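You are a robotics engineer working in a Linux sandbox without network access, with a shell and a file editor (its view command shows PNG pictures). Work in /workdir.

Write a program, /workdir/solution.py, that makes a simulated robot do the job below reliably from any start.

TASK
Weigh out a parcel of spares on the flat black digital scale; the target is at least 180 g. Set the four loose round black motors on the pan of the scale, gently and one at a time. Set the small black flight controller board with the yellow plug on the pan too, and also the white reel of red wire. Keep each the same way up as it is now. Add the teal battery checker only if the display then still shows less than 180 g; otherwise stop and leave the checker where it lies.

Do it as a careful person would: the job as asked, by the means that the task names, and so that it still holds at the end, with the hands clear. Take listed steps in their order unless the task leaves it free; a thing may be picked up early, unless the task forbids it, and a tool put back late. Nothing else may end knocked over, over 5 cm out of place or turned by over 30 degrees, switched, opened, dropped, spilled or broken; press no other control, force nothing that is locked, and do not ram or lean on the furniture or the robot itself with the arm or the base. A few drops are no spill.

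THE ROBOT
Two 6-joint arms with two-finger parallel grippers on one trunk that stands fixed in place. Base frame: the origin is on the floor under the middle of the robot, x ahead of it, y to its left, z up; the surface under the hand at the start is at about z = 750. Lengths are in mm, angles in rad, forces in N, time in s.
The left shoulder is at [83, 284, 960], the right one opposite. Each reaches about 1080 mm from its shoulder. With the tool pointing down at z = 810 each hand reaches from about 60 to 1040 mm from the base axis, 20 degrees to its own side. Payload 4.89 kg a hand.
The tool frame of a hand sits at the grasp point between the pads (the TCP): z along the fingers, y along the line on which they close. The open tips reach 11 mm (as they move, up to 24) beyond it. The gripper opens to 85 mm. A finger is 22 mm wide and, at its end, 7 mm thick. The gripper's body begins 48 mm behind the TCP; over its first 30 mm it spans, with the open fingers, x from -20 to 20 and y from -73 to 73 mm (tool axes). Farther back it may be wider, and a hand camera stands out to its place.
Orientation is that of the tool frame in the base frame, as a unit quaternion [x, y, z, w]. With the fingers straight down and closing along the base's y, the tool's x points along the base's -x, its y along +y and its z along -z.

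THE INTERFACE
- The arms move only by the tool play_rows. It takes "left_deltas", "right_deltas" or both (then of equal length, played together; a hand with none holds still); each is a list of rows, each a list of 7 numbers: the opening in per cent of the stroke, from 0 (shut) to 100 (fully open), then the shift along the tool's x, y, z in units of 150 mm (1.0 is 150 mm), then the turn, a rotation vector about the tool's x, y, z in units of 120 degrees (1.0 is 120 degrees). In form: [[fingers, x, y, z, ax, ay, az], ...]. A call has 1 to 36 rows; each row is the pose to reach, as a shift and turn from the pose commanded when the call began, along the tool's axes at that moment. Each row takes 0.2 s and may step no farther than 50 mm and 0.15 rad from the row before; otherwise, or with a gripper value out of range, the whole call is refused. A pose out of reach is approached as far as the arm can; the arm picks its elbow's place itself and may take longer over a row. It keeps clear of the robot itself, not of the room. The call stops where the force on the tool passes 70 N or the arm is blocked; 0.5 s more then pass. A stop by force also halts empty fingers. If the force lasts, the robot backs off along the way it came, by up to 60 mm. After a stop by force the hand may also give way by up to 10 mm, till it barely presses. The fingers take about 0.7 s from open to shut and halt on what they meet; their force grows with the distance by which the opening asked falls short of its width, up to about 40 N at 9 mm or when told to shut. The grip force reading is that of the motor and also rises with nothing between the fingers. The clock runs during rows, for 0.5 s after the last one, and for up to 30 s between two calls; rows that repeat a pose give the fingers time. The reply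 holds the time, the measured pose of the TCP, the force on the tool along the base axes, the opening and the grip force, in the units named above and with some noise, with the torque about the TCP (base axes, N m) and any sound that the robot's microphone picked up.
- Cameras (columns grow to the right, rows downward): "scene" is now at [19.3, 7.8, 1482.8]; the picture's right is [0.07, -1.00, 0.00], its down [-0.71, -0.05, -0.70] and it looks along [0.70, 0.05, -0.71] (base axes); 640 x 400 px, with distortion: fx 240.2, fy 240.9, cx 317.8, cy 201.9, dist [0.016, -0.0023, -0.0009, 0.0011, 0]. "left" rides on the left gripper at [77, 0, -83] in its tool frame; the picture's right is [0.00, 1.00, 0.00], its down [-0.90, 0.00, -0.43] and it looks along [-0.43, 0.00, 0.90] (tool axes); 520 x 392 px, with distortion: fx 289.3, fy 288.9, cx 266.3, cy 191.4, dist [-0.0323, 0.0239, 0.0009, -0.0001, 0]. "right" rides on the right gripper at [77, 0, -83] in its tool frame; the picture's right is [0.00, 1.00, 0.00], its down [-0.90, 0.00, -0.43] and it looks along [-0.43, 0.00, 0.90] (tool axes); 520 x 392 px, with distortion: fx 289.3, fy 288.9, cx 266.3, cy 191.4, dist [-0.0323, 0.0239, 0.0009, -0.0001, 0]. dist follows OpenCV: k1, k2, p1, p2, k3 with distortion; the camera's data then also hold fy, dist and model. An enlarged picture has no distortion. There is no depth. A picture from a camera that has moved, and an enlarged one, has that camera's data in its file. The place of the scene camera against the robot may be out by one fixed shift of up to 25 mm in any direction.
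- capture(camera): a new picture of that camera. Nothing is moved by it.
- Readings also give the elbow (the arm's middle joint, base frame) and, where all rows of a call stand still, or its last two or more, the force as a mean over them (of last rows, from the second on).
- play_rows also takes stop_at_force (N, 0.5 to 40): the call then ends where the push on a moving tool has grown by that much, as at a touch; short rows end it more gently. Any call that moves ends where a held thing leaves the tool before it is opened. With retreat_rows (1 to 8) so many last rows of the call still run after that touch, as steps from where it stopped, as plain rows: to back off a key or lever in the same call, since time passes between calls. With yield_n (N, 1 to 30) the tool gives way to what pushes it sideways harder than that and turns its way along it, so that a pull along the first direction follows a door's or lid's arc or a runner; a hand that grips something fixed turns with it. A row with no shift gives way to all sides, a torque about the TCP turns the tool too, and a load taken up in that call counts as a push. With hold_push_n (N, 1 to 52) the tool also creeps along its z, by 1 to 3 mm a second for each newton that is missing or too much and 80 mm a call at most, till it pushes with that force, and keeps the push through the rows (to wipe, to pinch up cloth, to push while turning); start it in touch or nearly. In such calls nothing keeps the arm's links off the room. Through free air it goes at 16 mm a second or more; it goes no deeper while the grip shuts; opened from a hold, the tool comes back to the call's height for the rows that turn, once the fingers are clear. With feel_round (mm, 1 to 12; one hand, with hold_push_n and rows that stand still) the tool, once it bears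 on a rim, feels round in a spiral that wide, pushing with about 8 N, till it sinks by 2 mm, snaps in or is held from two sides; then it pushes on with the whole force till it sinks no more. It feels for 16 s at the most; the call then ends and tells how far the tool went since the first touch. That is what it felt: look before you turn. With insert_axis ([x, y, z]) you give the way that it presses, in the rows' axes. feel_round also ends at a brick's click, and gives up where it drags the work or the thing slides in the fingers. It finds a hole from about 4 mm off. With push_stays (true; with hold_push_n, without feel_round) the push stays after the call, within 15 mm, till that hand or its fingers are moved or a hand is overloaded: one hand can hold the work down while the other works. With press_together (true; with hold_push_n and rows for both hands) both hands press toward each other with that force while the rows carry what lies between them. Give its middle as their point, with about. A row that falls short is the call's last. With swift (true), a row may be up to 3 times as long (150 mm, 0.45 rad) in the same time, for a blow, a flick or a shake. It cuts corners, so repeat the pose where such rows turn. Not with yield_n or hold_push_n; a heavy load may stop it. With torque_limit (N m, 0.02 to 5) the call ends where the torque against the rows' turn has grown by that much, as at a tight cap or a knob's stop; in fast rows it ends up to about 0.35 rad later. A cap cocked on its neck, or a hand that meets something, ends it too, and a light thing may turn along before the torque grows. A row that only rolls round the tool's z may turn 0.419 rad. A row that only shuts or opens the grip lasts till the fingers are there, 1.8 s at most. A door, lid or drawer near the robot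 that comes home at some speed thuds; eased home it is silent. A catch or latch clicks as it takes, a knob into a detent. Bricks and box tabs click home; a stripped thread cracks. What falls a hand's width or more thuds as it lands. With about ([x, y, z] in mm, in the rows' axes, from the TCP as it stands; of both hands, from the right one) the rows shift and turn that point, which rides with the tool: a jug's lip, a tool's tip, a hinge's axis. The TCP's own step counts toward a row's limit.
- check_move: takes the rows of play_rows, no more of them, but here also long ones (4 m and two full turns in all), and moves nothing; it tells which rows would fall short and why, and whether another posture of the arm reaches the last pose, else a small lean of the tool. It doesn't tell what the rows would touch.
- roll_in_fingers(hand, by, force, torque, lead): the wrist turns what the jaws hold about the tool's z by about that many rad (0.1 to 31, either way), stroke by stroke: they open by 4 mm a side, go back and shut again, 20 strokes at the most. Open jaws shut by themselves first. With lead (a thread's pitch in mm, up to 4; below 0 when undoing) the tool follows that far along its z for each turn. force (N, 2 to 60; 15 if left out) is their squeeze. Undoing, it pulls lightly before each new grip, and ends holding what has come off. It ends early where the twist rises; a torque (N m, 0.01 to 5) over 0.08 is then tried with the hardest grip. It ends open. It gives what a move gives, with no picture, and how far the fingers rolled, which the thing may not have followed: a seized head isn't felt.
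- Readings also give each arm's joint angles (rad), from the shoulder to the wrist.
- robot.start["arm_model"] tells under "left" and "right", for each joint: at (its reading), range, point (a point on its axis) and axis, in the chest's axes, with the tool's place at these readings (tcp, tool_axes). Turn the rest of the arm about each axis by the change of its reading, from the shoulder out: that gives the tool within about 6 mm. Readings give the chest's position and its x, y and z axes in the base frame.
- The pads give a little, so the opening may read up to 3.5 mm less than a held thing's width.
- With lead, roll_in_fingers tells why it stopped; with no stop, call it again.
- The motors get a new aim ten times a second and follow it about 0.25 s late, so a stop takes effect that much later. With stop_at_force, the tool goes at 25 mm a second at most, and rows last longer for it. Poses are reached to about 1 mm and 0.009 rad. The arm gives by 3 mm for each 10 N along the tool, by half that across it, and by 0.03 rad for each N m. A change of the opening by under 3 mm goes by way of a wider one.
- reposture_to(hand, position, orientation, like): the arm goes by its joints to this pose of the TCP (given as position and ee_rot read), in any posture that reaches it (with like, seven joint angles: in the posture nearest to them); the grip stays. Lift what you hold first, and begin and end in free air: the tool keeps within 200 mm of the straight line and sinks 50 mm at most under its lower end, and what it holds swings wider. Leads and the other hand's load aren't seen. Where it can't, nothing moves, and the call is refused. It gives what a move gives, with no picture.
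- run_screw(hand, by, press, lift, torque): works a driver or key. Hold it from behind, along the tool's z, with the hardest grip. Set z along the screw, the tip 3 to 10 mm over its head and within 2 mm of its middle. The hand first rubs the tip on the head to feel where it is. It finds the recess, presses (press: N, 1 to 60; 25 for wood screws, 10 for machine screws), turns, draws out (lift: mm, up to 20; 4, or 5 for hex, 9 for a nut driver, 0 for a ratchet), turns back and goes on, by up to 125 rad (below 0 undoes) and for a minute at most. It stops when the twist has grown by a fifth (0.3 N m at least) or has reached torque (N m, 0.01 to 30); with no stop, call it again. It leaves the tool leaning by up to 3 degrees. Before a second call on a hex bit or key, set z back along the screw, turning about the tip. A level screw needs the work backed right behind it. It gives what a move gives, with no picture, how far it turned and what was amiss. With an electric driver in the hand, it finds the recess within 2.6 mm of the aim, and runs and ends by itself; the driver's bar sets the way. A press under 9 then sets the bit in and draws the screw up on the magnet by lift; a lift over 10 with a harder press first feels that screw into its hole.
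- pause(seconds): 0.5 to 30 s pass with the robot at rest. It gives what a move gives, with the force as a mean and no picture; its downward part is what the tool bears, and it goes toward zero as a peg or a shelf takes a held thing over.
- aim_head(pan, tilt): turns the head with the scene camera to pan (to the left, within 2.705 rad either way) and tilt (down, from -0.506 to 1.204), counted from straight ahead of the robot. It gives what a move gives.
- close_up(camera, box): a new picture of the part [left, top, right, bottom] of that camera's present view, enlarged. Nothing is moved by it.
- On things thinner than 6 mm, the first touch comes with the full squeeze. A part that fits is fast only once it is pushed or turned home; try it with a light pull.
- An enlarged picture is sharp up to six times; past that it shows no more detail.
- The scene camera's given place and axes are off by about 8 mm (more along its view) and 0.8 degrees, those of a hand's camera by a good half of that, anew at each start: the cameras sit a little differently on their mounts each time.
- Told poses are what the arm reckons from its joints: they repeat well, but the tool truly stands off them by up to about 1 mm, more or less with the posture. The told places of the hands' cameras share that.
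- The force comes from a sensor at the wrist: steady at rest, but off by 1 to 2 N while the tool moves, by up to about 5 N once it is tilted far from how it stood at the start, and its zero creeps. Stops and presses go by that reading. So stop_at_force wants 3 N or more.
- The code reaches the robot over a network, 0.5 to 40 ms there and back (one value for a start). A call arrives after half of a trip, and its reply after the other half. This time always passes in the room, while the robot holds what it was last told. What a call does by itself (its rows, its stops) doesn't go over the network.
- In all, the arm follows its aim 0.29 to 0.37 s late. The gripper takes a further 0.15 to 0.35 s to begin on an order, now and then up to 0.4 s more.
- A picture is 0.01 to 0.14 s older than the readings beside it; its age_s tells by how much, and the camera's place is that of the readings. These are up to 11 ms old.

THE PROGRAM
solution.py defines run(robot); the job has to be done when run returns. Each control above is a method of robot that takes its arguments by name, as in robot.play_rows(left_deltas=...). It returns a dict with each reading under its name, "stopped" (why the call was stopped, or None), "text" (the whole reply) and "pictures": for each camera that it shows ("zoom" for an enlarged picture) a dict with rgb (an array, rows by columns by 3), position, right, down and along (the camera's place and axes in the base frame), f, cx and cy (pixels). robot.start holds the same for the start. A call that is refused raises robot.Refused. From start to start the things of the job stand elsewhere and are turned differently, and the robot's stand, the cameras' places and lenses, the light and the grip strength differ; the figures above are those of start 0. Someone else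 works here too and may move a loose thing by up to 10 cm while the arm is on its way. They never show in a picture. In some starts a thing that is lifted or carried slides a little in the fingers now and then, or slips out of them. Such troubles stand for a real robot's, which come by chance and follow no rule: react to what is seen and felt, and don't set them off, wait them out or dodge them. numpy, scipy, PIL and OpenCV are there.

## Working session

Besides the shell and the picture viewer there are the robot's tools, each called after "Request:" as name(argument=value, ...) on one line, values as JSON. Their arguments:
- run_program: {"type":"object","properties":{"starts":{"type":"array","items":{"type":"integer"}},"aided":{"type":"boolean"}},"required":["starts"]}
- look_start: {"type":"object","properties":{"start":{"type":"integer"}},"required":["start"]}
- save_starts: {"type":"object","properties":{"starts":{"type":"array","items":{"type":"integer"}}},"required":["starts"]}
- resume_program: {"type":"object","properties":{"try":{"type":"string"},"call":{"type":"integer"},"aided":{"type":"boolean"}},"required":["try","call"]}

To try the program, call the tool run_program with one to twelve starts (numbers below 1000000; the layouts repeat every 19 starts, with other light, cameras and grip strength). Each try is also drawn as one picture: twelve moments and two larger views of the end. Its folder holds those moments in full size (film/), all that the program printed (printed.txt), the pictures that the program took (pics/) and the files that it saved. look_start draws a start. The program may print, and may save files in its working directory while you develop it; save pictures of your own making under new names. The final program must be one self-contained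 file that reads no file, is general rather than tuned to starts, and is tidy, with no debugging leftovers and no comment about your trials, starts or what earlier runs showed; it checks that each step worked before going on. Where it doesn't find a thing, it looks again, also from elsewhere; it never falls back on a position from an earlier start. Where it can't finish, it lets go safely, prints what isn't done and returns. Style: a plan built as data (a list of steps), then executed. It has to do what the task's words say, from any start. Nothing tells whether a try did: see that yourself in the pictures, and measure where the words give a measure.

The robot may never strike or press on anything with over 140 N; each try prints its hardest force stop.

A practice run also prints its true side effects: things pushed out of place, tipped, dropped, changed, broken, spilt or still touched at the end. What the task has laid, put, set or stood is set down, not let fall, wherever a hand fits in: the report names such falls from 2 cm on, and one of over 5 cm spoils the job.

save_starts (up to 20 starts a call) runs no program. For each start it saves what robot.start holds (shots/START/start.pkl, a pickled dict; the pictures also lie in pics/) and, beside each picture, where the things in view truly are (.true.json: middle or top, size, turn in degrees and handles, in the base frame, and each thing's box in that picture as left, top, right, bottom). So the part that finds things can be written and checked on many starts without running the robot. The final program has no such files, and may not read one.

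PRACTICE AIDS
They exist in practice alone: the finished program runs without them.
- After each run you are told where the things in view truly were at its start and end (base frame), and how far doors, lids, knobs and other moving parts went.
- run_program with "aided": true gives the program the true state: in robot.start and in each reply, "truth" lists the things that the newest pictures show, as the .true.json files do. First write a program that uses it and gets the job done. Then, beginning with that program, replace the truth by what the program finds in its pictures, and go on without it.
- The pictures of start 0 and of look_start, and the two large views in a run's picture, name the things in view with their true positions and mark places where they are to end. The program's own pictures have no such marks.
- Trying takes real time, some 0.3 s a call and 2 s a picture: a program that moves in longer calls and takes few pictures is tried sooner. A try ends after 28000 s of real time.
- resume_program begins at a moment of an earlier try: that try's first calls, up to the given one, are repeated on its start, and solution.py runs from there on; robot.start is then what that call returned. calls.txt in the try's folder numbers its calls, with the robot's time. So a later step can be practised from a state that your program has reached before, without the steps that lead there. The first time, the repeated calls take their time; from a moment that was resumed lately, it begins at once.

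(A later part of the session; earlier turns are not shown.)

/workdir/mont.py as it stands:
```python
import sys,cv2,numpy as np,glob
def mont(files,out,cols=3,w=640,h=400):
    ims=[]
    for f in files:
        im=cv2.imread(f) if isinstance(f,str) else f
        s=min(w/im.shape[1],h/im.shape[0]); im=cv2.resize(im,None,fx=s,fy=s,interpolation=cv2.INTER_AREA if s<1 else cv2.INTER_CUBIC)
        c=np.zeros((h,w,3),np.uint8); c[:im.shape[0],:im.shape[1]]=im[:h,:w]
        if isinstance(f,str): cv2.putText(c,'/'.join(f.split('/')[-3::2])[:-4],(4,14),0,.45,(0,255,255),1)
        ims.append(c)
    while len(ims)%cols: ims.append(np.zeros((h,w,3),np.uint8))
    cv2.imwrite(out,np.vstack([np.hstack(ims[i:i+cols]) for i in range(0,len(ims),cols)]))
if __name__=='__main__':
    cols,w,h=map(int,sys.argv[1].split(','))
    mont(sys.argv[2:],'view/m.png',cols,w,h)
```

Request:
run_program(starts=[19,20,21,23,25,26,27,28])

```text
start 19: the program ran to its end; ended at 428 s after 229 calls; force stops 0; side effects: none; picture: runs/009_start19/film.png
truly, at the start (base frame, mm): wire reel middle [345.0, -279.0, 764.0], turned -63.0 degrees; digital scale pan top [540.0, 215.0, 768.0], turned 0.0 degrees; flight controller board middle [897.0, 125.0, 754.0], turned 59.0 degrees; spare motor middle [481.0, -43.0, 752.0], turned 162.0 degrees; spare motor middle [401.0, 53.0, 752.0], turned -100.0 degrees; pitch stick middle [589.0, -134.0, 804.0], turned to 0.0 degrees (shut -25.0, open 25.0); pitch stick gimbal middle [589.0, -134.0, 786.0], turned to -0.0 degrees (shut -22.0, open 22.0); radio power switch middle [559.0, -93.0, 799.0], turned to -18.0 degrees (shut -18.0, open 18.0); throttle stick middle [571.0, -48.0, 802.0], turned to -25.0 degrees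 (shut -25.0, open 25.0); battery pack middle [560.0, -215.0, 764.0], turned -4.0 degrees; radio controller middle [596.0, -89.0, 769.0], turned -84.0 degrees; arm switch middle [615.0, -35.0, 799.0], turned to -18.0 degrees (shut -18.0, open 18.0); throttle stick gimbal middle [579.0, -47.0, 786.0], turned to -0.0 degrees (shut -22.0, open 22.0); black battery wire middle [629.0, -215.0, 758.0]; red battery wire middle [628.0, -225.0, 758.0]; battery pack middle [558.0, -272.0, 766.0], turned 3.0 degrees
truly, at the end (base frame, mm): wire reel middle [507.0, 177.0, 782.0], turned 27.0 degrees; digital scale pan top [540.0, 215.0, 768.0], turned 0.0 degrees; flight controller board middle [571.0, 221.0, 772.0], turned -37.0 degrees; spare motor middle [522.0, 268.0, 770.0], turned 162.0 degrees; spare motor middle [597.0, 268.0, 770.0], turned -100.0 degrees; spare motor middle [558.0, 267.0, 770.0], turned -27.0 degrees; spare motor middle [483.0, 268.0, 770.0], turned -158.0 degrees; flux brush middle [525.0, -426.0, 758.0], turned 88.0 degrees; spare motor's bell middle [483.0, 268.0, 780.0], turned to -0.0 degrees (shut 0.0, open 360.0); spare motor's bell middle [522.0, 268.0, 780.0], turned to 0.0 degrees (shut 0.0, open 360.0); speed controller board middle [600.0, -460.0, 753.0], turned -82.0 degrees; spare motor's bell middle [558.0, 267.0, 780.0], turned to 0.2 degrees (shut 0.0, open 360.0); blue prop nut middle [651.0, 448.0, 789.0], turned -90.0 degrees; yellow propeller middle [647.0, 460.0, 784.0], turned -90.0 degrees; soldering iron cord middle [610.0, -536.0, 757.0]; battery pack middle [558.0, -272.0, 766.0], turned 3.0 degrees
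truly, parts that move: pitch stick turns from -25 (shut) to 25 (open) degrees: 0 at the start, 0 to 0 on the way, 0 at the end; pitch stick gimbal turns from -22 (shut) to 22 (open) degrees: -0 at the start, -0 to -0 on the way, -0 at the end; radio power switch turns from -18 (shut) to 18 (open) degrees: -18 at the start, -18 to -18 on the way, -18 at the end; throttle stick turns from -25 (shut) to 25 (open) degrees: -25 at the start, -25 to -25 on the way, -25 at the end; arm switch turns from -18 (shut) to 18 (open) degrees: -18 at the start, -18 to -18 on the way, -18 at the end; throttle stick gimbal turns from -22 (shut) to 22 (open) degrees: -0 at the start, -0 to -0 on the way, -0 at the end; rear right motor turns from 0 (shut) to 360 (open) degrees: -0 at the start, -0 to -0 on the way, -0 at the end; digital scale tare button slides from 0 (shut) to 2 (open) mm: -0 at the start, -0 to -0 on the way, -0 at the end
Done: check the parcel; 228 g.

start 20: the program ran to its end; ended at 435 s after 273 calls; force stops 0; side effects: none; picture: runs/009_start20/film.png
truly, at the start (base frame, mm): wire reel middle [453.0, -178.0, 764.0], turned -164.0 degrees; digital scale pan top [540.0, 165.0, 768.0], turned 0.0 degrees; flight controller board middle [924.0, 98.0, 754.0], turned 50.0 degrees; spare motor middle [441.0, -73.0, 752.0], turned -144.0 degrees; spare motor middle [419.0, 24.0, 752.0], turned 75.0 degrees; spare motor middle [292.0, 53.0, 752.0], turned -36.0 degrees; spare motor middle [353.0, 204.0, 752.0], turned -46.0 degrees; throttle stick middle [571.0, -98.0, 802.0], turned to -25.0 degrees (shut -25.0, open 25.0); blue prop nut middle [651.0, 398.0, 789.0], turned -90.0 degrees; pitch stick middle [589.0, -184.0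, 804.0], turned to 0.0 degrees (shut -25.0, open 25.0); yellow propeller middle [647.0, 410.0, 784.0], turned -90.0 degrees; green prop nut middle [715.0, 281.0, 789.0], turned -90.0 degrees; throttle stick gimbal middle [579.0, -97.0, 786.0], turned to -0.0 degrees (shut -22.0, open 22.0); pink propeller middle [699.0, 280.0, 784.0], turned -90.0 degrees; rear right motor middle [651.0, 398.0, 772.0], turned to -0.0 degrees (shut 0.0, open 360.0); pitch stick gimbal middle [589.0, -184.0, 786.0], turned to -0.0 degrees (shut -22.0, open 22.0)
truly, at the end (base frame, mm): wire reel middle [581.0, 129.0, 782.0], turned 166.0 degrees; digital scale pan top [540.0, 165.0, 768.0], turned 0.0 degrees; flight controller board middle [508.0, 170.0, 772.0], turned 142.0 degrees; spare motor middle [524.0, 219.0, 770.0], turned -114.0 degrees; spare motor middle [598.0, 219.0, 770.0], turned 74.0 degrees; spare motor middle [484.0, 220.0, 770.0], turned -66.0 degrees; spare motor middle [558.0, 219.0, 770.0], turned -76.0 degrees; flux brush middle [525.0, -476.0, 758.0], turned 88.0 degrees; battery pack middle [558.0, -322.0, 766.0], turned 3.0 degrees; speed controller board middle [600.0, -510.0, 753.0], turned -82.0 degrees; spare motor's bell middle [484.0, 220.0, 780.0], turned to -0.0 degrees (shut 0.0, open 360.0); blue prop nut middle [651.0, 398.0, 789.0], turned -90.0 degrees; yellow propeller middle [647.0, 410.0, 784.0], turned -90.0 degrees; battery pack middle [560.0, -265.0, 764.0], turned -4.0 degrees; test lead socket middle [613.0, -355.0, 754.0], turned -90.0 degrees; power board middle [635.0, -440.0, 753.0], turned -102.0 degrees
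truly, parts that move: throttle stick turns from -25 (shut) to 25 (open) degrees: -25 at the start, -25 to -25 on the way, -25 at the end; pitch stick turns from -25 (shut) to 25 (open) degrees: 0 at the start, 0 to 0 on the way, 0 at the end; throttle stick gimbal turns from -22 (shut) to 22 (open) degrees: -0 at the start, -0 to -0 on the way, -0 at the end; rear right motor turns from 0 (shut) to 360 (open) degrees: -0 at the start, -0 to -0 on the way, -0 at the end; pitch stick gimbal turns from -22 (shut) to 22 (open) degrees: -0 at the start, -0 to -0 on the way, -0 at the end; spare motor's bell turns from 0 (shut) to 360 (open) degrees: -0 at the start, -0.3 to 0.3 on the way, -0 at the end; digital scale tare button slides from 0 (shut) to 2 (open) mm: -0 at the start, -0 to -0 on the way, -0 at the end; spare motor's bell turns from 0 (shut) to 360 (open) degrees: 0 at the start, 0 to 0 on the way, 0 at the end
Done: check the parcel; 227 g.

start 21: the program ran to its end; ended at 448 s after 240 calls; force stops 0; side effects: none; picture: runs/009_start21/film.png
truly, at the start (base frame, mm): wire reel middle [410.0, -177.0, 764.0], turned -52.0 degrees; digital scale pan top [540.0, 115.0, 768.0], turned 0.0 degrees; flight controller board middle [689.0, 13.0, 754.0], turned 12.0 degrees; spare motor middle [266.0, 68.0, 752.0], turned -64.0 degrees; blue prop nut middle [651.0, 348.0, 789.0], turned -90.0 degrees; front battery strap middle [746.0, 332.0, 796.0], turned to 0.0 degrees (shut -20.0, open 20.0); yellow propeller middle [647.0, 360.0, 784.0], turned -90.0 degrees; rear battery strap middle [749.0, 370.0, 786.0], turned to 0.0 degrees (shut -20.0, open 20.0); throttle stick middle [571.0, -148.0, 802.0], turned to -25.0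 degrees (shut -25.0, open 25.0); drone's battery socket middle [688.0, 438.0, 791.0], turned 61.0 degrees; pitch stick middle [589.0, -234.0, 804.0], turned to 0.0 degrees (shut -25.0, open 25.0); rear right motor middle [651.0, 348.0, 772.0], turned to -0.0 degrees (shut 0.0, open 360.0); black drone power wire middle [711.0, 420.0, 781.0]; red drone power wire middle [708.0, 420.0, 778.0]; green prop nut middle [715.0, 231.0, 789.0], turned -90.0 degrees; pink propeller middle [699.0, 230.0, 784.0], turned -90.0 degrees
truly, at the end (base frame, mm): wire reel middle [580.0, 79.0, 782.0], turned -112.0 degrees; digital scale pan top [540.0, 115.0, 768.0], turned 0.0 degrees; flight controller board middle [507.0, 124.0, 772.0], turned 141.0 degrees; spare motor middle [597.0, 169.0, 770.0], turned 157.0 degrees; spare motor middle [484.0, 170.0, 770.0], turned -84.0 degrees; spare motor middle [559.0, 170.0, 770.0], turned -64.0 degrees; spare motor middle [522.0, 169.0, 770.0], turned -145.0 degrees; flux brush middle [525.0, -526.0, 758.0], turned 88.0 degrees; battery pack middle [558.0, -372.0, 766.0], turned 3.0 degrees; battery pack middle [560.0, -315.0, 764.0], turned -4.0 degrees; test lead socket middle [613.0, -405.0, 754.0], turned -90.0 degrees; battery checker middle [300.0, -240.0, 761.0], turned -90.0 degrees; speed controller board middle [600.0, -560.0, 753.0], turned -82.0 degrees; red battery wire middle [629.0, -374.0, 758.0]; blue prop nut middle [651.0, 348.0, 789.0], turned -90.0 degrees; black battery wire middle [628.0, -363.0, 758.0]
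truly, parts that move: front battery strap turns from -20 (shut) to 20 (open) degrees: 0 at the start, 0 to 0 on the way, 0 at the end; rear battery strap turns from -20 (shut) to 20 (open) degrees: 0 at the start, 0 to 0 on the way, 0 at the end; throttle stick turns from -25 (shut) to 25 (open) degrees: -25 at the start, -25 to -25 on the way, -25 at the end; pitch stick turns from -25 (shut) to 25 (open) degrees: 0 at the start, 0 to 0 on the way, 0 at the end; rear right motor turns from 0 (shut) to 360 (open) degrees: -0 at the start, -0 to -0 on the way, -0 at the end; throttle stick gimbal turns from -22 (shut) to 22 (open) degrees: -0 at the start, -0 to -0 on the way, -0 at the end; pitch stick gimbal turns from -22 (shut) to 22 (open) degrees: -0 at the start, -0 to -0 on the way, -0 at the end; charger mode dial turns from -50 (shut) to 50 (open) degrees: 50 at the start, 50 to 50 on the way, 50 at the end
Done: check the parcel; 227 g.

start 23: the program ran to its end; ended at 730 s after 3071 calls; force stops 0; side effects: none; picture: runs/009_start23/film.png
truly, at the start (base frame, mm): wire reel middle [397.0, -369.0, 764.0], turned -125.0 degrees; digital scale pan top [540.0, 165.0, 768.0], turned 0.0 degrees; flight controller board middle [936.0, 115.0, 754.0], turned -30.0 degrees; spare motor middle [442.0, -162.0, 752.0], turned -167.0 degrees; spare motor middle [252.0, -60.0, 752.0], turned 96.0 degrees; spare motor middle [415.0, 25.0, 752.0], turned 107.0 degrees; spare motor middle [401.0, 94.0, 752.0], turned -177.0 degrees; power supply switch middle [759.0, -339.0, 866.0], turned to -18.0 degrees (shut -18.0, open 18.0); pitch stick middle [589.0, -184.0, 804.0], turned to 0.0 degrees (shut -25.0, open 25.0); voltage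 dial middle [726.0, -339.0, 786.0], turned to -100.0 degrees (shut -100.0, open 100.0); red battery wire middle [628.0, -275.0, 758.0]; black battery wire middle [628.0, -313.0, 758.0]; black battery wire middle [629.0, -265.0, 758.0]; red battery wire middle [629.0, -324.0, 758.0]; red pack's plug middle [673.0, -273.0, 754.0], turned -94.0 degrees; blue pack's plug middle [673.0, -316.0, 754.0], turned -87.0 degrees
truly, at the end (base frame, mm): wire reel middle [397.0, -369.0, 764.0], turned -125.0 degrees; digital scale pan top [540.0, 165.0, 768.0], turned 0.0 degrees; flight controller board middle [577.0, 166.0, 772.0], turned -37.0 degrees; spare motor middle [523.0, 219.0, 770.0], turned -168.0 degrees; spare motor middle [483.0, 217.0, 770.0], turned 72.0 degrees; spare motor middle [559.0, 217.0, 770.0], turned 108.0 degrees; spare motor middle [596.0, 218.0, 770.0], turned -177.0 degrees; flux brush middle [525.0, -476.0, 758.0], turned 88.0 degrees; battery pack middle [558.0, -322.0, 766.0], turned 3.0 degrees; speed controller board middle [600.0, -510.0, 753.0], turned -82.0 degrees; spare motor's bell middle [483.0, 217.0, 780.0], turned to 0.1 degrees (shut 0.0, open 360.0); blue prop nut middle [651.0, 398.0, 789.0], turned -90.0 degrees; yellow propeller middle [647.0, 410.0, 784.0], turned -90.0 degrees; battery pack middle [560.0, -265.0, 764.0], turned -4.0 degrees; test lead socket middle [613.0, -355.0, 754.0], turned -90.0 degrees; spare motor's bell middle [523.0, 219.0, 780.0], turned to -0.1 degrees (shut 0.0, open 360.0)
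truly, parts that move: power supply switch turns from -18 (shut) to 18 (open) degrees: -18 at the start, -18 to -18 on the way, -18 at the end; pitch stick turns from -25 (shut) to 25 (open) degrees: 0 at the start, 0 to 0 on the way, 0 at the end; voltage dial turns from -100 (shut) to 100 (open) degrees: -100 at the start, -100 to -100 on the way, -100 at the end; rear right motor turns from 0 (shut) to 360 (open) degrees: -0 at the start, -0 to -0 on the way, -0 at the end; digital scale tare button slides from 0 (shut) to 2 (open) mm: -0 at the start, -0 to -0 on the way, -0 at the end; spare motor's bell turns from 0 (shut) to 360 (open) degrees: 0 at the start, 0 to 0 on the way, 0 at the end; spare motor's bell turns from 0 (shut) to 360 (open) degrees: 0 at the start, 0 to 0 on the way, 0 at the end; throttle stick turns from -25 (shut) to 25 (open) degrees: -25 at the start, -25 to -25 on the way, -25 at the end
Trouble (set motor 3 of 4 on the pan): the right arm was stopped: stopped in row 10 (right hand): the held thing left the tool; the commanded pose is now the measured one.
Trouble (set motor 4 of 4 on the pan): the fingers shut to 0 mm, which is not the motor.
Trouble (set motor 4 of 4 on the pan): the motor has slipped out.
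Trouble (set motor 4 of 4 on the pan): the left arm was stopped: stopped in row 1 (left hand): the held thing left the tool; the commanded pose is now the measured one.
Trouble (set the reel of red wire on the pan): neither arm has a way to take the wire reel to the pan.
Trouble (set the reel of red wire on the pan): neither arm has a way to take the wire reel to the pan.
Trouble (set the reel of red wire on the pan): neither arm has a way to take the wire reel to the pan.
Trouble (set the reel of red wire on the pan): neither arm has a way to take the wire reel to the pan.
Trouble (set the reel of red wire on the pan): neither arm has a way to take the wire reel to the pan.
Trouble (set the reel of red wire on the pan): neither arm has a way to take the wire reel to the pan.
Trouble (set the reel of red wire on the pan): neither arm has a way to take the wire reel to the pan.
Trouble (set the reel of red wire on the pan): neither arm has a way to take the wire reel to the pan.
Not done: set the reel of red wire on the pan.
Not done: add the battery checker only if the display shows less than 180 g.
Not done: check the parcel.

start 25: the program ran to its end; ended at 287 s after 166 calls; force stops 0; side effects: none; picture: runs/009_start25/film.png
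truly, at the start (base frame, mm): wire reel middle [410.0, -386.0, 764.0], turned -131.0 degrees; digital scale pan top [490.0, 115.0, 768.0], turned 0.0 degrees; flight controller board middle [850.0, 15.0, 754.0], turned -82.0 degrees; spare motor middle [450.0, -65.0, 752.0], turned -176.0 degrees; spare motor middle [236.0, -104.0, 752.0], turned 133.0 degrees; spare motor middle [260.0, -36.0, 752.0], turned 106.0 degrees; spare motor middle [217.0, 172.0, 752.0], turned -158.0 degrees; digital scale middle [490.0, 97.0, 759.0], turned 0.0 degrees; pitch stick middle [539.0, -234.0, 804.0], turned to 0.0 degrees (shut -25.0, open 25.0); neon aerial holder middle [644.0, 117.0, 782.0], turned 25.0 degrees; digital scale tare button middle [545.0, 11.0, 769.0], slid to -0.0 (shut 0.0, open 2.0); power supply switch middle [709.0, -389.0, 866.0], turned to -18.0 degrees (shut -18.0, open 18.0); green prop nut middle [665.0, 231.0, 789.0], turned -90.0 degrees; pitch stick gimbal middle [539.0, -234.0, 786.0], turned to -0.0 degrees (shut -22.0, open 22.0); radio power switch middle [509.0, -193.0, 799.0], turned to -18.0 degrees (shut -18.0, open 18.0); pink propeller middle [649.0, 230.0, 784.0], turned -90.0 degrees
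truly, at the end (base frame, mm): wire reel middle [410.0, -386.0, 764.0], turned -131.0 degrees; digital scale pan top [490.0, 115.0, 768.0], turned 0.0 degrees; flight controller board middle [850.0, 15.0, 754.0], turned -82.0 degrees; spare motor middle [547.0, 169.0, 770.0], turned -155.0 degrees; spare motor middle [236.0, -104.0, 752.0], turned 133.0 degrees; spare motor middle [508.0, 169.0, 770.0], turned 106.0 degrees; spare motor middle [217.0, 172.0, 752.0], turned -158.0 degrees; battery pack middle [508.0, -372.0, 766.0], turned 3.0 degrees; flux brush middle [475.0, -526.0, 758.0], turned 88.0 degrees; battery pack middle [510.0, -315.0, 764.0], turned -4.0 degrees; test lead socket middle [563.0, -405.0, 754.0], turned -90.0 degrees; speed controller board middle [550.0, -560.0, 753.0], turned -82.0 degrees; red battery wire middle [579.0, -374.0, 758.0]; yellow propeller middle [597.0, 360.0, 784.0], turned -90.0 degrees; power board middle [585.0, -490.0, 753.0], turned -102.0 degrees; black battery wire middle [578.0, -363.0, 758.0]
truly, parts that move: pitch stick turns from -25 (shut) to 25 (open) degrees: 0 at the start, 0 to 0 on the way, 0 at the end; digital scale tare button slides from 0 (shut) to 2 (open) mm: -0 at the start, -0 to -0 on the way, -0 at the end; power supply switch turns from -18 (shut) to 18 (open) degrees: -18 at the start, -18 to -18 on the way, -18 at the end; pitch stick gimbal turns from -22 (shut) to 22 (open) degrees: -0 at the start, -0 to -0 on the way, -0 at the end; radio power switch turns from -18 (shut) to 18 (open) degrees: -18 at the start, -18 to -18 on the way, -18 at the end; throttle stick turns from -25 (shut) to 25 (open) degrees: -25 at the start, -25 to -25 on the way, -25 at the end; arm switch turns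 from -18 (shut) to 18 (open) degrees: -18 at the start, -18 to -18 on the way, -18 at the end; charger start key slides from 0 (shut) to 2 (open) mm: -0 at the start, -0 to -0 on the way, -0 at the end
Trouble (set motor 3 of 4 on the pan): the left arm was stopped: the arm fell short.
Trouble (set motor 3 of 4 on the pan): the left arm was stopped: the arm fell short.
Trouble (set motor 3 of 4 on the pan): the left arm was stopped: the arm fell short.
Trouble (set motor 3 of 4 on the pan): the left arm was stopped: the arm fell short.
Trouble (set motor 3 of 4 on the pan): the left arm was stopped: the arm fell short.
Trouble (set motor 3 of 4 on the pan): the left arm was stopped: the arm fell short.
Trouble (set motor 3 of 4 on the pan): the left arm was stopped: the arm fell short.
Trouble (set motor 3 of 4 on the pan): the left arm was stopped: the arm fell short.
Not done: set motor 3 of 4 on the pan.
Not done: set motor 4 of 4 on the pan.
Not done: set the flight controller board on the pan.
Not done: set the reel of red wire on the pan.
Not done: add the battery checker only if the display shows less than 180 g.
Not done: check the parcel.

start 26: the program ran to its end; ended at 422 s after 240 calls; force stops 0; side effects: none; picture: runs/009_start26/film.png
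truly, at the start (base frame, mm): wire reel middle [421.0, -131.0, 764.0], turned -87.0 degrees; digital scale pan top [540.0, 165.0, 768.0], turned 0.0 degrees; flight controller board middle [899.0, 87.0, 754.0], turned -144.0 degrees; spare motor middle [403.0, 1.0, 752.0], turned -22.0 degrees; spare motor middle [418.0, 42.0, 752.0], turned -145.0 degrees; spare motor middle [264.0, 200.0, 752.0], turned 19.0 degrees; charger start key middle [769.0, -206.0, 808.0], slid to -0.0 (shut 0.0, open 2.0); power supply switch middle [759.0, -339.0, 866.0], turned to -18.0 degrees (shut -18.0, open 18.0); charger mode dial middle [728.0, -207.0, 775.0], turned to 50.0 degrees (shut -50.0, open 50.0); pitch stick middle [589.0, -184.0, 804.0], turned to 0.0 degrees (shut -25.0, open 25.0); battery charger middle [788.0, -175.0, 779.0], turned -88.0 degrees; charge lead socket middle [700.0, -151.0, 754.0], turned 180.0 degrees; pitch stick gimbal middle [589.0, -184.0, 786.0], turned to -0.0 degrees (shut -22.0, open 22.0); charge lead middle [747.0, -233.0, 753.0]; arm switch middle [615.0, -85.0, 799.0], turned to -18.0 degrees (shut -18.0, open 18.0); red pack's plug middle [673.0, -273.0, 754.0], turned -94.0 degrees
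truly, at the end (base frame, mm): wire reel middle [580.0, 130.0, 782.0], turned -117.0 degrees; digital scale pan top [540.0, 165.0, 768.0], turned 0.0 degrees; flight controller board middle [506.0, 171.0, 772.0], turned 138.0 degrees; spare motor middle [560.0, 219.0, 770.0], turned 146.0 degrees; spare motor middle [526.0, 219.0, 770.0], turned -22.0 degrees; spare motor middle [598.0, 219.0, 770.0], turned -144.0 degrees; spare motor middle [484.0, 219.0, 770.0], turned -11.0 degrees; flux brush middle [525.0, -476.0, 758.0], turned 88.0 degrees; battery pack middle [558.0, -322.0, 766.0], turned 3.0 degrees; speed controller board middle [600.0, -510.0, 753.0], turned -82.0 degrees; spare motor's bell middle [484.0, 219.0, 780.0], turned to 0.1 degrees (shut 0.0, open 360.0); blue prop nut middle [651.0, 398.0, 789.0], turned -90.0 degrees; yellow propeller middle [647.0, 410.0, 784.0], turned -90.0 degrees; battery pack middle [560.0, -265.0, 764.0], turned -4.0 degrees; test lead socket middle [613.0, -355.0, 754.0], turned -90.0 degrees; power board middle [635.0, -440.0, 753.0], turned -102.0 degrees
truly, parts that move: charger start key slides from 0 (shut) to 2 (open) mm: -0 at the start, -0 to -0 on the way, -0 at the end; power supply switch turns from -18 (shut) to 18 (open) degrees: -18 at the start, -18 to -18 on the way, -18 at the end; charger mode dial turns from -50 (shut) to 50 (open) degrees: 50 at the start, 50 to 50 on the way, 50 at the end; pitch stick turns from -25 (shut) to 25 (open) degrees: 0 at the start, 0 to 0 on the way, 0 at the end; pitch stick gimbal turns from -22 (shut) to 22 (open) degrees: -0 at the start, -0 to -0 on the way, -0 at the end; arm switch turns from -18 (shut) to 18 (open) degrees: -18 at the start, -18 to -18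 on the way, -18 at the end; rear right motor turns from 0 (shut) to 360 (open) degrees: -0 at the start, -0 to -0 on the way, -0 at the end; digital scale tare button slides from 0 (shut) to 2 (open) mm: -0 at the start, -0 to -0 on the way, -0 at the end
Done: check the parcel; 227 g.

start 27: the program ran to its end; ended at 510 s after 300 calls; force stops 0; side effects: none; picture: runs/009_start27/film.png
truly, at the start (base frame, mm): wire reel middle [336.0, -263.0, 764.0], turned 87.0 degrees; digital scale pan top [590.0, 215.0, 768.0], turned 0.0 degrees; flight controller board middle [962.0, 128.0, 754.0], turned -86.0 degrees; spare motor middle [501.0, -29.0, 752.0], turned 87.0 degrees; spare motor middle [453.0, -95.0, 752.0], turned -151.0 degrees; spare motor middle [329.0, 49.0, 752.0], turned -92.0 degrees; pitch stick middle [639.0, -134.0, 804.0], turned to 0.0 degrees (shut -25.0, open 25.0); radio power switch middle [609.0, -93.0, 799.0], turned to -18.0 degrees (shut -18.0, open 18.0); pitch stick gimbal middle [639.0, -134.0, 786.0], turned to -0.0 degrees (shut -22.0, open 22.0); battery pack middle [610.0, -215.0, 764.0], turned -4.0 degrees; throttle stick middle [621.0, -48.0, 802.0], turned to -25.0 degrees (shut -25.0, open 25.0); battery pack middle [608.0, -272.0, 766.0], turned 3.0 degrees; radio controller middle [646.0, -89.0, 769.0], turned -84.0 degrees; throttle stick gimbal middle [629.0, -47.0, 786.0], turned to -0.0 degrees (shut -22.0, open 22.0); digital scale middle [590.0, 197.0, 759.0], turned 0.0 degrees; black battery wire middle [679.0, -215.0, 758.0]
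truly, at the end (base frame, mm): wire reel middle [630.0, 177.0, 782.0], turned 38.0 degrees; digital scale pan top [590.0, 215.0, 768.0], turned 0.0 degrees; flight controller board middle [558.0, 222.0, 772.0], turned 138.0 degrees; spare motor middle [533.0, 268.0, 770.0], turned 78.0 degrees; spare motor middle [609.0, 268.0, 770.0], turned -151.0 degrees; spare motor middle [572.0, 268.0, 770.0], turned -92.0 degrees; spare motor middle [647.0, 268.0, 770.0], turned -140.0 degrees; flux brush middle [575.0, -426.0, 758.0], turned 88.0 degrees; spare motor's bell middle [533.0, 268.0, 780.0], turned to 0.8 degrees (shut 0.0, open 360.0); spare motor's bell middle [572.0, 268.0, 780.0], turned to 0.3 degrees (shut 0.0, open 360.0); speed controller board middle [650.0, -460.0, 753.0], turned -82.0 degrees; spare motor's bell middle [609.0, 268.0, 780.0], turned to 0.2 degrees (shut 0.0, open 360.0); battery pack middle [608.0, -272.0, 766.0], turned 3.0 degrees; blue prop nut middle [701.0, 448.0, 789.0], turned -90.0 degrees; soldering iron cord middle [660.0, -536.0, 757.0]; yellow propeller middle [697.0, 460.0, 784.0], turned -90.0 degrees
truly, parts that move: pitch stick turns from -25 (shut) to 25 (open) degrees: 0 at the start, 0 to 0 on the way, 0 at the end; radio power switch turns from -18 (shut) to 18 (open) degrees: -18 at the start, -18 to -18 on the way, -18 at the end; pitch stick gimbal turns from -22 (shut) to 22 (open) degrees: -0 at the start, -0 to -0 on the way, -0 at the end; throttle stick turns from -25 (shut) to 25 (open) degrees: -25 at the start, -25 to -25 on the way, -25 at the end; throttle stick gimbal turns from -22 (shut) to 22 (open) degrees: -0 at the start, -0 to -0 on the way, -0 at the end; spare motor's bell turns from 0 (shut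) to 360 (open) degrees: 0 at the start, 0 to 1.4 on the way, 1.3 at the end; rear right motor turns from 0 (shut) to 360 (open) degrees: -0 at the start, -0 to -0 on the way, -0 at the end; digital scale tare button slides from 0 (shut) to 2 (open) mm: -0 at the start, -0 to -0 on the way, -0 at the end
Trouble (set motor 2 of 4 on the pan): the fingers shut to 0 mm, which is not the motor.
Trouble (set motor 4 of 4 on the pan): the motor has slipped out.
Trouble (set motor 4 of 4 on the pan): the left arm was stopped: stopped in row 1 (left hand): the held thing left the tool; the commanded pose is now the measured one.
Done: check the parcel; 227 g.

start 28: the program ran to its end; ended at 513 s after 326 calls; force stops 0; side effects: none; picture: runs/009_start28/film.png
truly, at the start (base frame, mm): wire reel middle [328.0, -363.0, 764.0], turned 89.0 degrees; digital scale pan top [540.0, 165.0, 768.0], turned 0.0 degrees; flight controller board middle [931.0, 116.0, 754.0], turned 15.0 degrees; spare motor middle [392.0, -104.0, 752.0], turned 5.0 degrees; spare motor middle [253.0, -85.0, 752.0], turned -34.0 degrees; spare motor middle [249.0, 42.0, 752.0], turned -54.0 degrees; spare motor middle [366.0, 82.0, 752.0], turned 4.0 degrees; pitch stick middle [589.0, -184.0, 804.0], turned to 0.0 degrees (shut -25.0, open 25.0); green prop nut middle [715.0, 281.0, 789.0], turned -90.0 degrees; pink propeller middle [699.0, 280.0, 784.0], turned -90.0 degrees; radio power switch middle [559.0, -143.0, 799.0], turned to -18.0 degrees (shut -18.0, open 18.0); pitch stick gimbal middle [589.0, -184.0, 786.0], turned to -0.0 degrees (shut -22.0, open 22.0); front right motor middle [715.0, 281.0, 772.0], turned to -0.0 degrees (shut 0.0, open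 360.0); digital scale middle [540.0, 147.0, 759.0], turned 0.0 degrees; neon aerial holder middle [694.0, 167.0, 782.0], turned 25.0 degrees; blue prop nut middle [651.0, 398.0, 789.0], turned -90.0 degrees
truly, at the end (base frame, mm): wire reel middle [578.0, 128.0, 782.0], turned 114.0 degrees; digital scale pan top [540.0, 165.0, 768.0], turned 0.0 degrees; flight controller board middle [510.0, 169.0, 772.0], turned 140.0 degrees; spare motor middle [560.0, 219.0, 770.0], turned 5.0 degrees; spare motor middle [485.0, 219.0, 770.0], turned -34.0 degrees; spare motor middle [523.0, 218.0, 770.0], turned -44.0 degrees; spare motor middle [598.0, 219.0, 770.0], turned 4.0 degrees; flux brush middle [525.0, -476.0, 758.0], turned 88.0 degrees; battery pack middle [558.0, -322.0, 766.0], turned 3.0 degrees; speed controller board middle [600.0, -510.0, 753.0], turned -82.0 degrees; spare motor's bell middle [485.0, 219.0, 780.0], turned to -0.1 degrees (shut 0.0, open 360.0); blue prop nut middle [651.0, 398.0, 789.0], turned -90.0 degrees; yellow propeller middle [647.0, 410.0, 784.0], turned -90.0 degrees; battery pack middle [560.0, -265.0, 764.0], turned -4.0 degrees; test lead socket middle [613.0, -355.0, 754.0], turned -90.0 degrees; spare motor's bell middle [523.0, 218.0, 780.0], turned to -0.0 degrees (shut 0.0, open 360.0)
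truly, parts that move: pitch stick turns from -25 (shut) to 25 (open) degrees: 0 at the start, 0 to 0 on the way, 0 at the end; radio power switch turns from -18 (shut) to 18 (open) degrees: -18 at the start, -18 to -18 on the way, -18 at the end; pitch stick gimbal turns from -22 (shut) to 22 (open) degrees: -0 at the start, -0 to -0 on the way, -0 at the end; front right motor turns from 0 (shut) to 360 (open) degrees: -0 at the start, -0 to -0 on the way, -0 at the end; throttle stick turns from -25 (shut) to 25 (open) degrees: -25 at the start, -25 to -25 on the way, -25 at the end; power supply switch turns from -18 (shut) to 18 (open) degrees: -18 at the start, -18 to -18 on the way, -18 at the end; arm switch turns from -18 (shut) to 18 (open) degrees: -18 at the start, -18 to -18 on the way, -18 at the end; throttle stick gimbal turns from -22 (shut) to 22 (open) degrees: -0 at the start, -0 to -0 on the way, -0 at the end
Trouble (set the reel of red wire on the pan): the right arm was stopped: stopped in row 19 (right hand): the held thing left the tool; the commanded pose is now the measured one.
Done: check the parcel; 227 g.
```

```bash
cd /workdir; grep -E "PLAN|WEIGH" runs/009_start23/log.txt | sed 's/\.0\b//g' | cut -c1-260 | sed -n 7,17p; echo; grep -B5 -A1 "Trouble" runs/009_start25/log.txt | head -24 | cut -c1-170; echo; grep -B6 -A3 -E "Trouble.*(slipped|row 1 )" runs/009_start27/log.txt | cut -c1-170; python3 mont.py 3,560,440 $(ls runs/009_start23/pics/*zoom.png | tail -2 | head -1) runs/009_start23/plan0[89].png
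```

```text
WEIGH 62 scale(540.3,148,y0,s0.79) [('motor', [20, 70], 0.59), ('motor', [57, 70], 0.57)]
PLAN left motor(465.2,-53.7,y31,s0.56) 1.7s 2 checks ([465, -54, 778, -20, 0], [494, 83, 812, -20, 0], [522, 219, 796, -20, 0], 'lift', 34)
WEIGH 93 scale(539.7,146,y0,s0.82) [('motor', [-17, 72], 0.6), ('motor', [19, 71], 0.58), ('motor', [56, 71], 0.57)]
PLAN left motor(251.9,-60.4,y17,s0.59) 1.8s 2 checks ([257, -60, 781, 0, 15], [472, 202, 815, 0, 15], [487, 214, 799, -30, 15], 'lift', 34)
PLAN left motor(323.8,-84.8,y10,s0.57) 1.7s 2 checks ([324, -85, 778, -40, 0], [403, 66, 812, -40, 0], [483, 217, 796, -40, 0], 'lift', 34)
WEIGH 93 scale(540,146.3,y0,s0.82) [('motor', [-17, 72], 0.59), ('motor', [19, 70], 0.57), ('motor', [56, 70], 0.56)]
PLAN left motor(322.9,-85.6,y2,s0.57) 1.6s 2 checks ([323, -86, 778, -20, 0], [403, 66, 812, -20, 0], [483, 217, 796, -30, 0], 'lift', 34)
WEIGH 124 scale(540.3,146,y0,s0.82) [('motor', [-58, 71], 0.65), ('motor', [-18, 72], 0.59), ('motor', [19, 71], 0.57), ('motor', [56, 71], 0.56)]
PLAN left fligh(949.5,115.2,y197,s0.71) 1.4s 5 checks ([950, 115, 777, 152, 25], [770, 40, 821, 152, 25], [589, 165, 795, 142, 25], 'lift', 44)
WEIGH 137 scale(540,146.7,y0,s0.83) [('motor', [-57, 70], 0.65), ('motor', [-17, 72], 0.59), ('motor', [56, 70], 0.58), ('motor', [19, 70], 0.57), ('fligh', [50, 19], 0.75)]
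PLAN right wire (397.2,-368.8,y0,s0.87) 7.4s 154 checks None

Done: set motor 2 of 4 on the pan; 62 g.
  play l t183 [217.2, 182.1, 938.9, 0.0, 0.0] [217.2, 182.9, 938.4] w 85.1 F [0.0, 1.3, 0.1]  
 search motor(217.8,172.2,y1,s0.63)
  play l t188 [201.8, 231.8, 944.0, -75.0, -14.0] [201.9, 230.8, 943.2] w 85.1 F [0.5, 1.5, -0.5]  
  play l t194 [201.8, 112.5, 944.0, 75.0, -14.0] [206.9, 111.6, 943.0] w 85.1 F [0.5, 0.2, 0.5] the arm fell short 
Trouble (set motor 3 of 4 on the pan): the left arm was stopped: the arm fell short.
  play l t197 [209.3, 172.2, 938.9, 0.0, 0.0] [209.0, 172.4, 938.6] w 85.1 F [0.1, 0.5, 0.0]  
 search motor(217.7,172.3,y1,s0.62)
  play l t203 [201.7, 232.0, 944.0, -75.0, -14.0] [201.7, 230.0, 943.3] w 85.1 F [0.6, 1.2, -0.2]  
  play l t208 [201.7, 112.6, 944.0, 75.0, -14.0] [206.7, 110.9, 942.7] w 85.1 F [0.4, 1.3, 0.1] the arm fell short 
Trouble (set motor 3 of 4 on the pan): the left arm was stopped: the arm fell short.
  play l t212 [209.2, 172.3, 938.9, 0.0, 0.0] [208.9, 172.1, 939.0] w 85.1 F [0.2, 0.8, -0.1]  
 search motor(217.6,172.0,y1,s0.61)
  play l t217 [201.7, 231.7, 944.0, -75.0, -14.0] [202.4, 230.1, 943.5] w 85.1 F [0.5, 1.3, -0.1]  
  play l t223 [201.7, 112.4, 944.0, 75.0, -14.0] [205.7, 110.8, 943.1] w 85.1 F [-0.1, 0.9, 0.0] the arm fell short 
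Trouble (set motor 3 of 4 on the pan): the left arm was stopped: the arm fell short.
  play l t226 [209.1, 172.0, 938.9, 0.0, 0.0] [209.0, 172.2, 938.7] w 85.1 F [0.5, 0.8, 0.0]  
 search motor(217.7,172.5,y1,s0.62)
  play l t232 [201.7, 232.2, 944.0, -75.0, -14.0] [201.8, 230.3, 944.0] w 85.1 F [0.6, 1.3, -0.1]  
  play l t237 [201.7, 112.9, 944.0, 75.0, -14.0] [206.8, 111.0, 943.5] w 85.1 F [-0.5, 0.7, 0.7] the arm fell short 
Trouble (set motor 3 of 4 on the pan): the left arm was stopped: the arm fell short.
  play l t241 [209.2, 172.5, 938.9, 0.0, 0.0] [209.3, 172.2, 938.5] w 85.1 F [0.4, 1.1, -0.3]  
 search motor(217.7,172.4,y1,s0.60)
  play l t246 [201.7, 232.1, 944.0, -75.0, -14.0] [202.4, 229.9, 944.0] w 85.1 F [0.7, 1.4, -0.4] the arm fell short 

  play l t259 [529.7, -112.5, 825.5, 0.0, -15.0] [530.1, -112.0, 825.3] w 44.4 F [-0.2, 0.2, 0.1]  
 low motor(535.0,-112.5,y2,s0.62) motor(534.8,-112.3,y2,s0.57)
  play l t261 [529.6, -112.3, 825.5, 0.0, -15.0] [530.1, -112.0, 825.5] w 44.4 F [-0.3, 0.3, 0.4]  
  play l t263 [529.6, -112.3, 780.5, 0.0, -15.0] [530.0, -111.8, 780.1] w 44.4 F [-0.1, 0.5, 0.1]  
  play l t265 [529.6, -112.3, 780.5, 0.0, -15.0] [530.0, -111.8, 780.2] w 27.8 F [-0.2, 0.5, 0.4]  
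  play l t267 [529.6, -112.3, 814.5, 0.0, -15.0] [529.7, -112.4, 814.6] w 0.0 F [0.0, 0.6, -0.5]  
Trouble (set motor 4 of 4 on the pan): the motor has slipped out.
  play l t268 [529.6, -112.3, 920.0, 0.0, -15.0] [529.7, -112.4, 814.4] w 0.0 F [-0.3, 0.4, 0.1] stopped in row 1 (left hand): the held thing left the tool; the commanded
Trouble (set motor 4 of 4 on the pan): the left arm was stopped: stopped in row 1 (left hand): the held thing left the tool; the commanded pose is now the measured one.
  play l t269 [529.7, -112.4, 920.0, 0.1, -14.8] [529.3, -111.8, 920.1] w 0.0 F [-0.4, 0.4, -0.1]  
  play l t272 [584.8, 197.0, 929.4, 0.0, 0.0] [584.5, 197.6, 929.5] w 85.1 F [0.0, 0.1, 0.1]  
WEIGH 93 scale(590.0,197.3,y0,s0.79) [('motor', [-18.0, 70.0], 0.64), ('motor', [56.0, 70.0], 0.6), ('motor', [19.0, 70.0], 0.6)]
```

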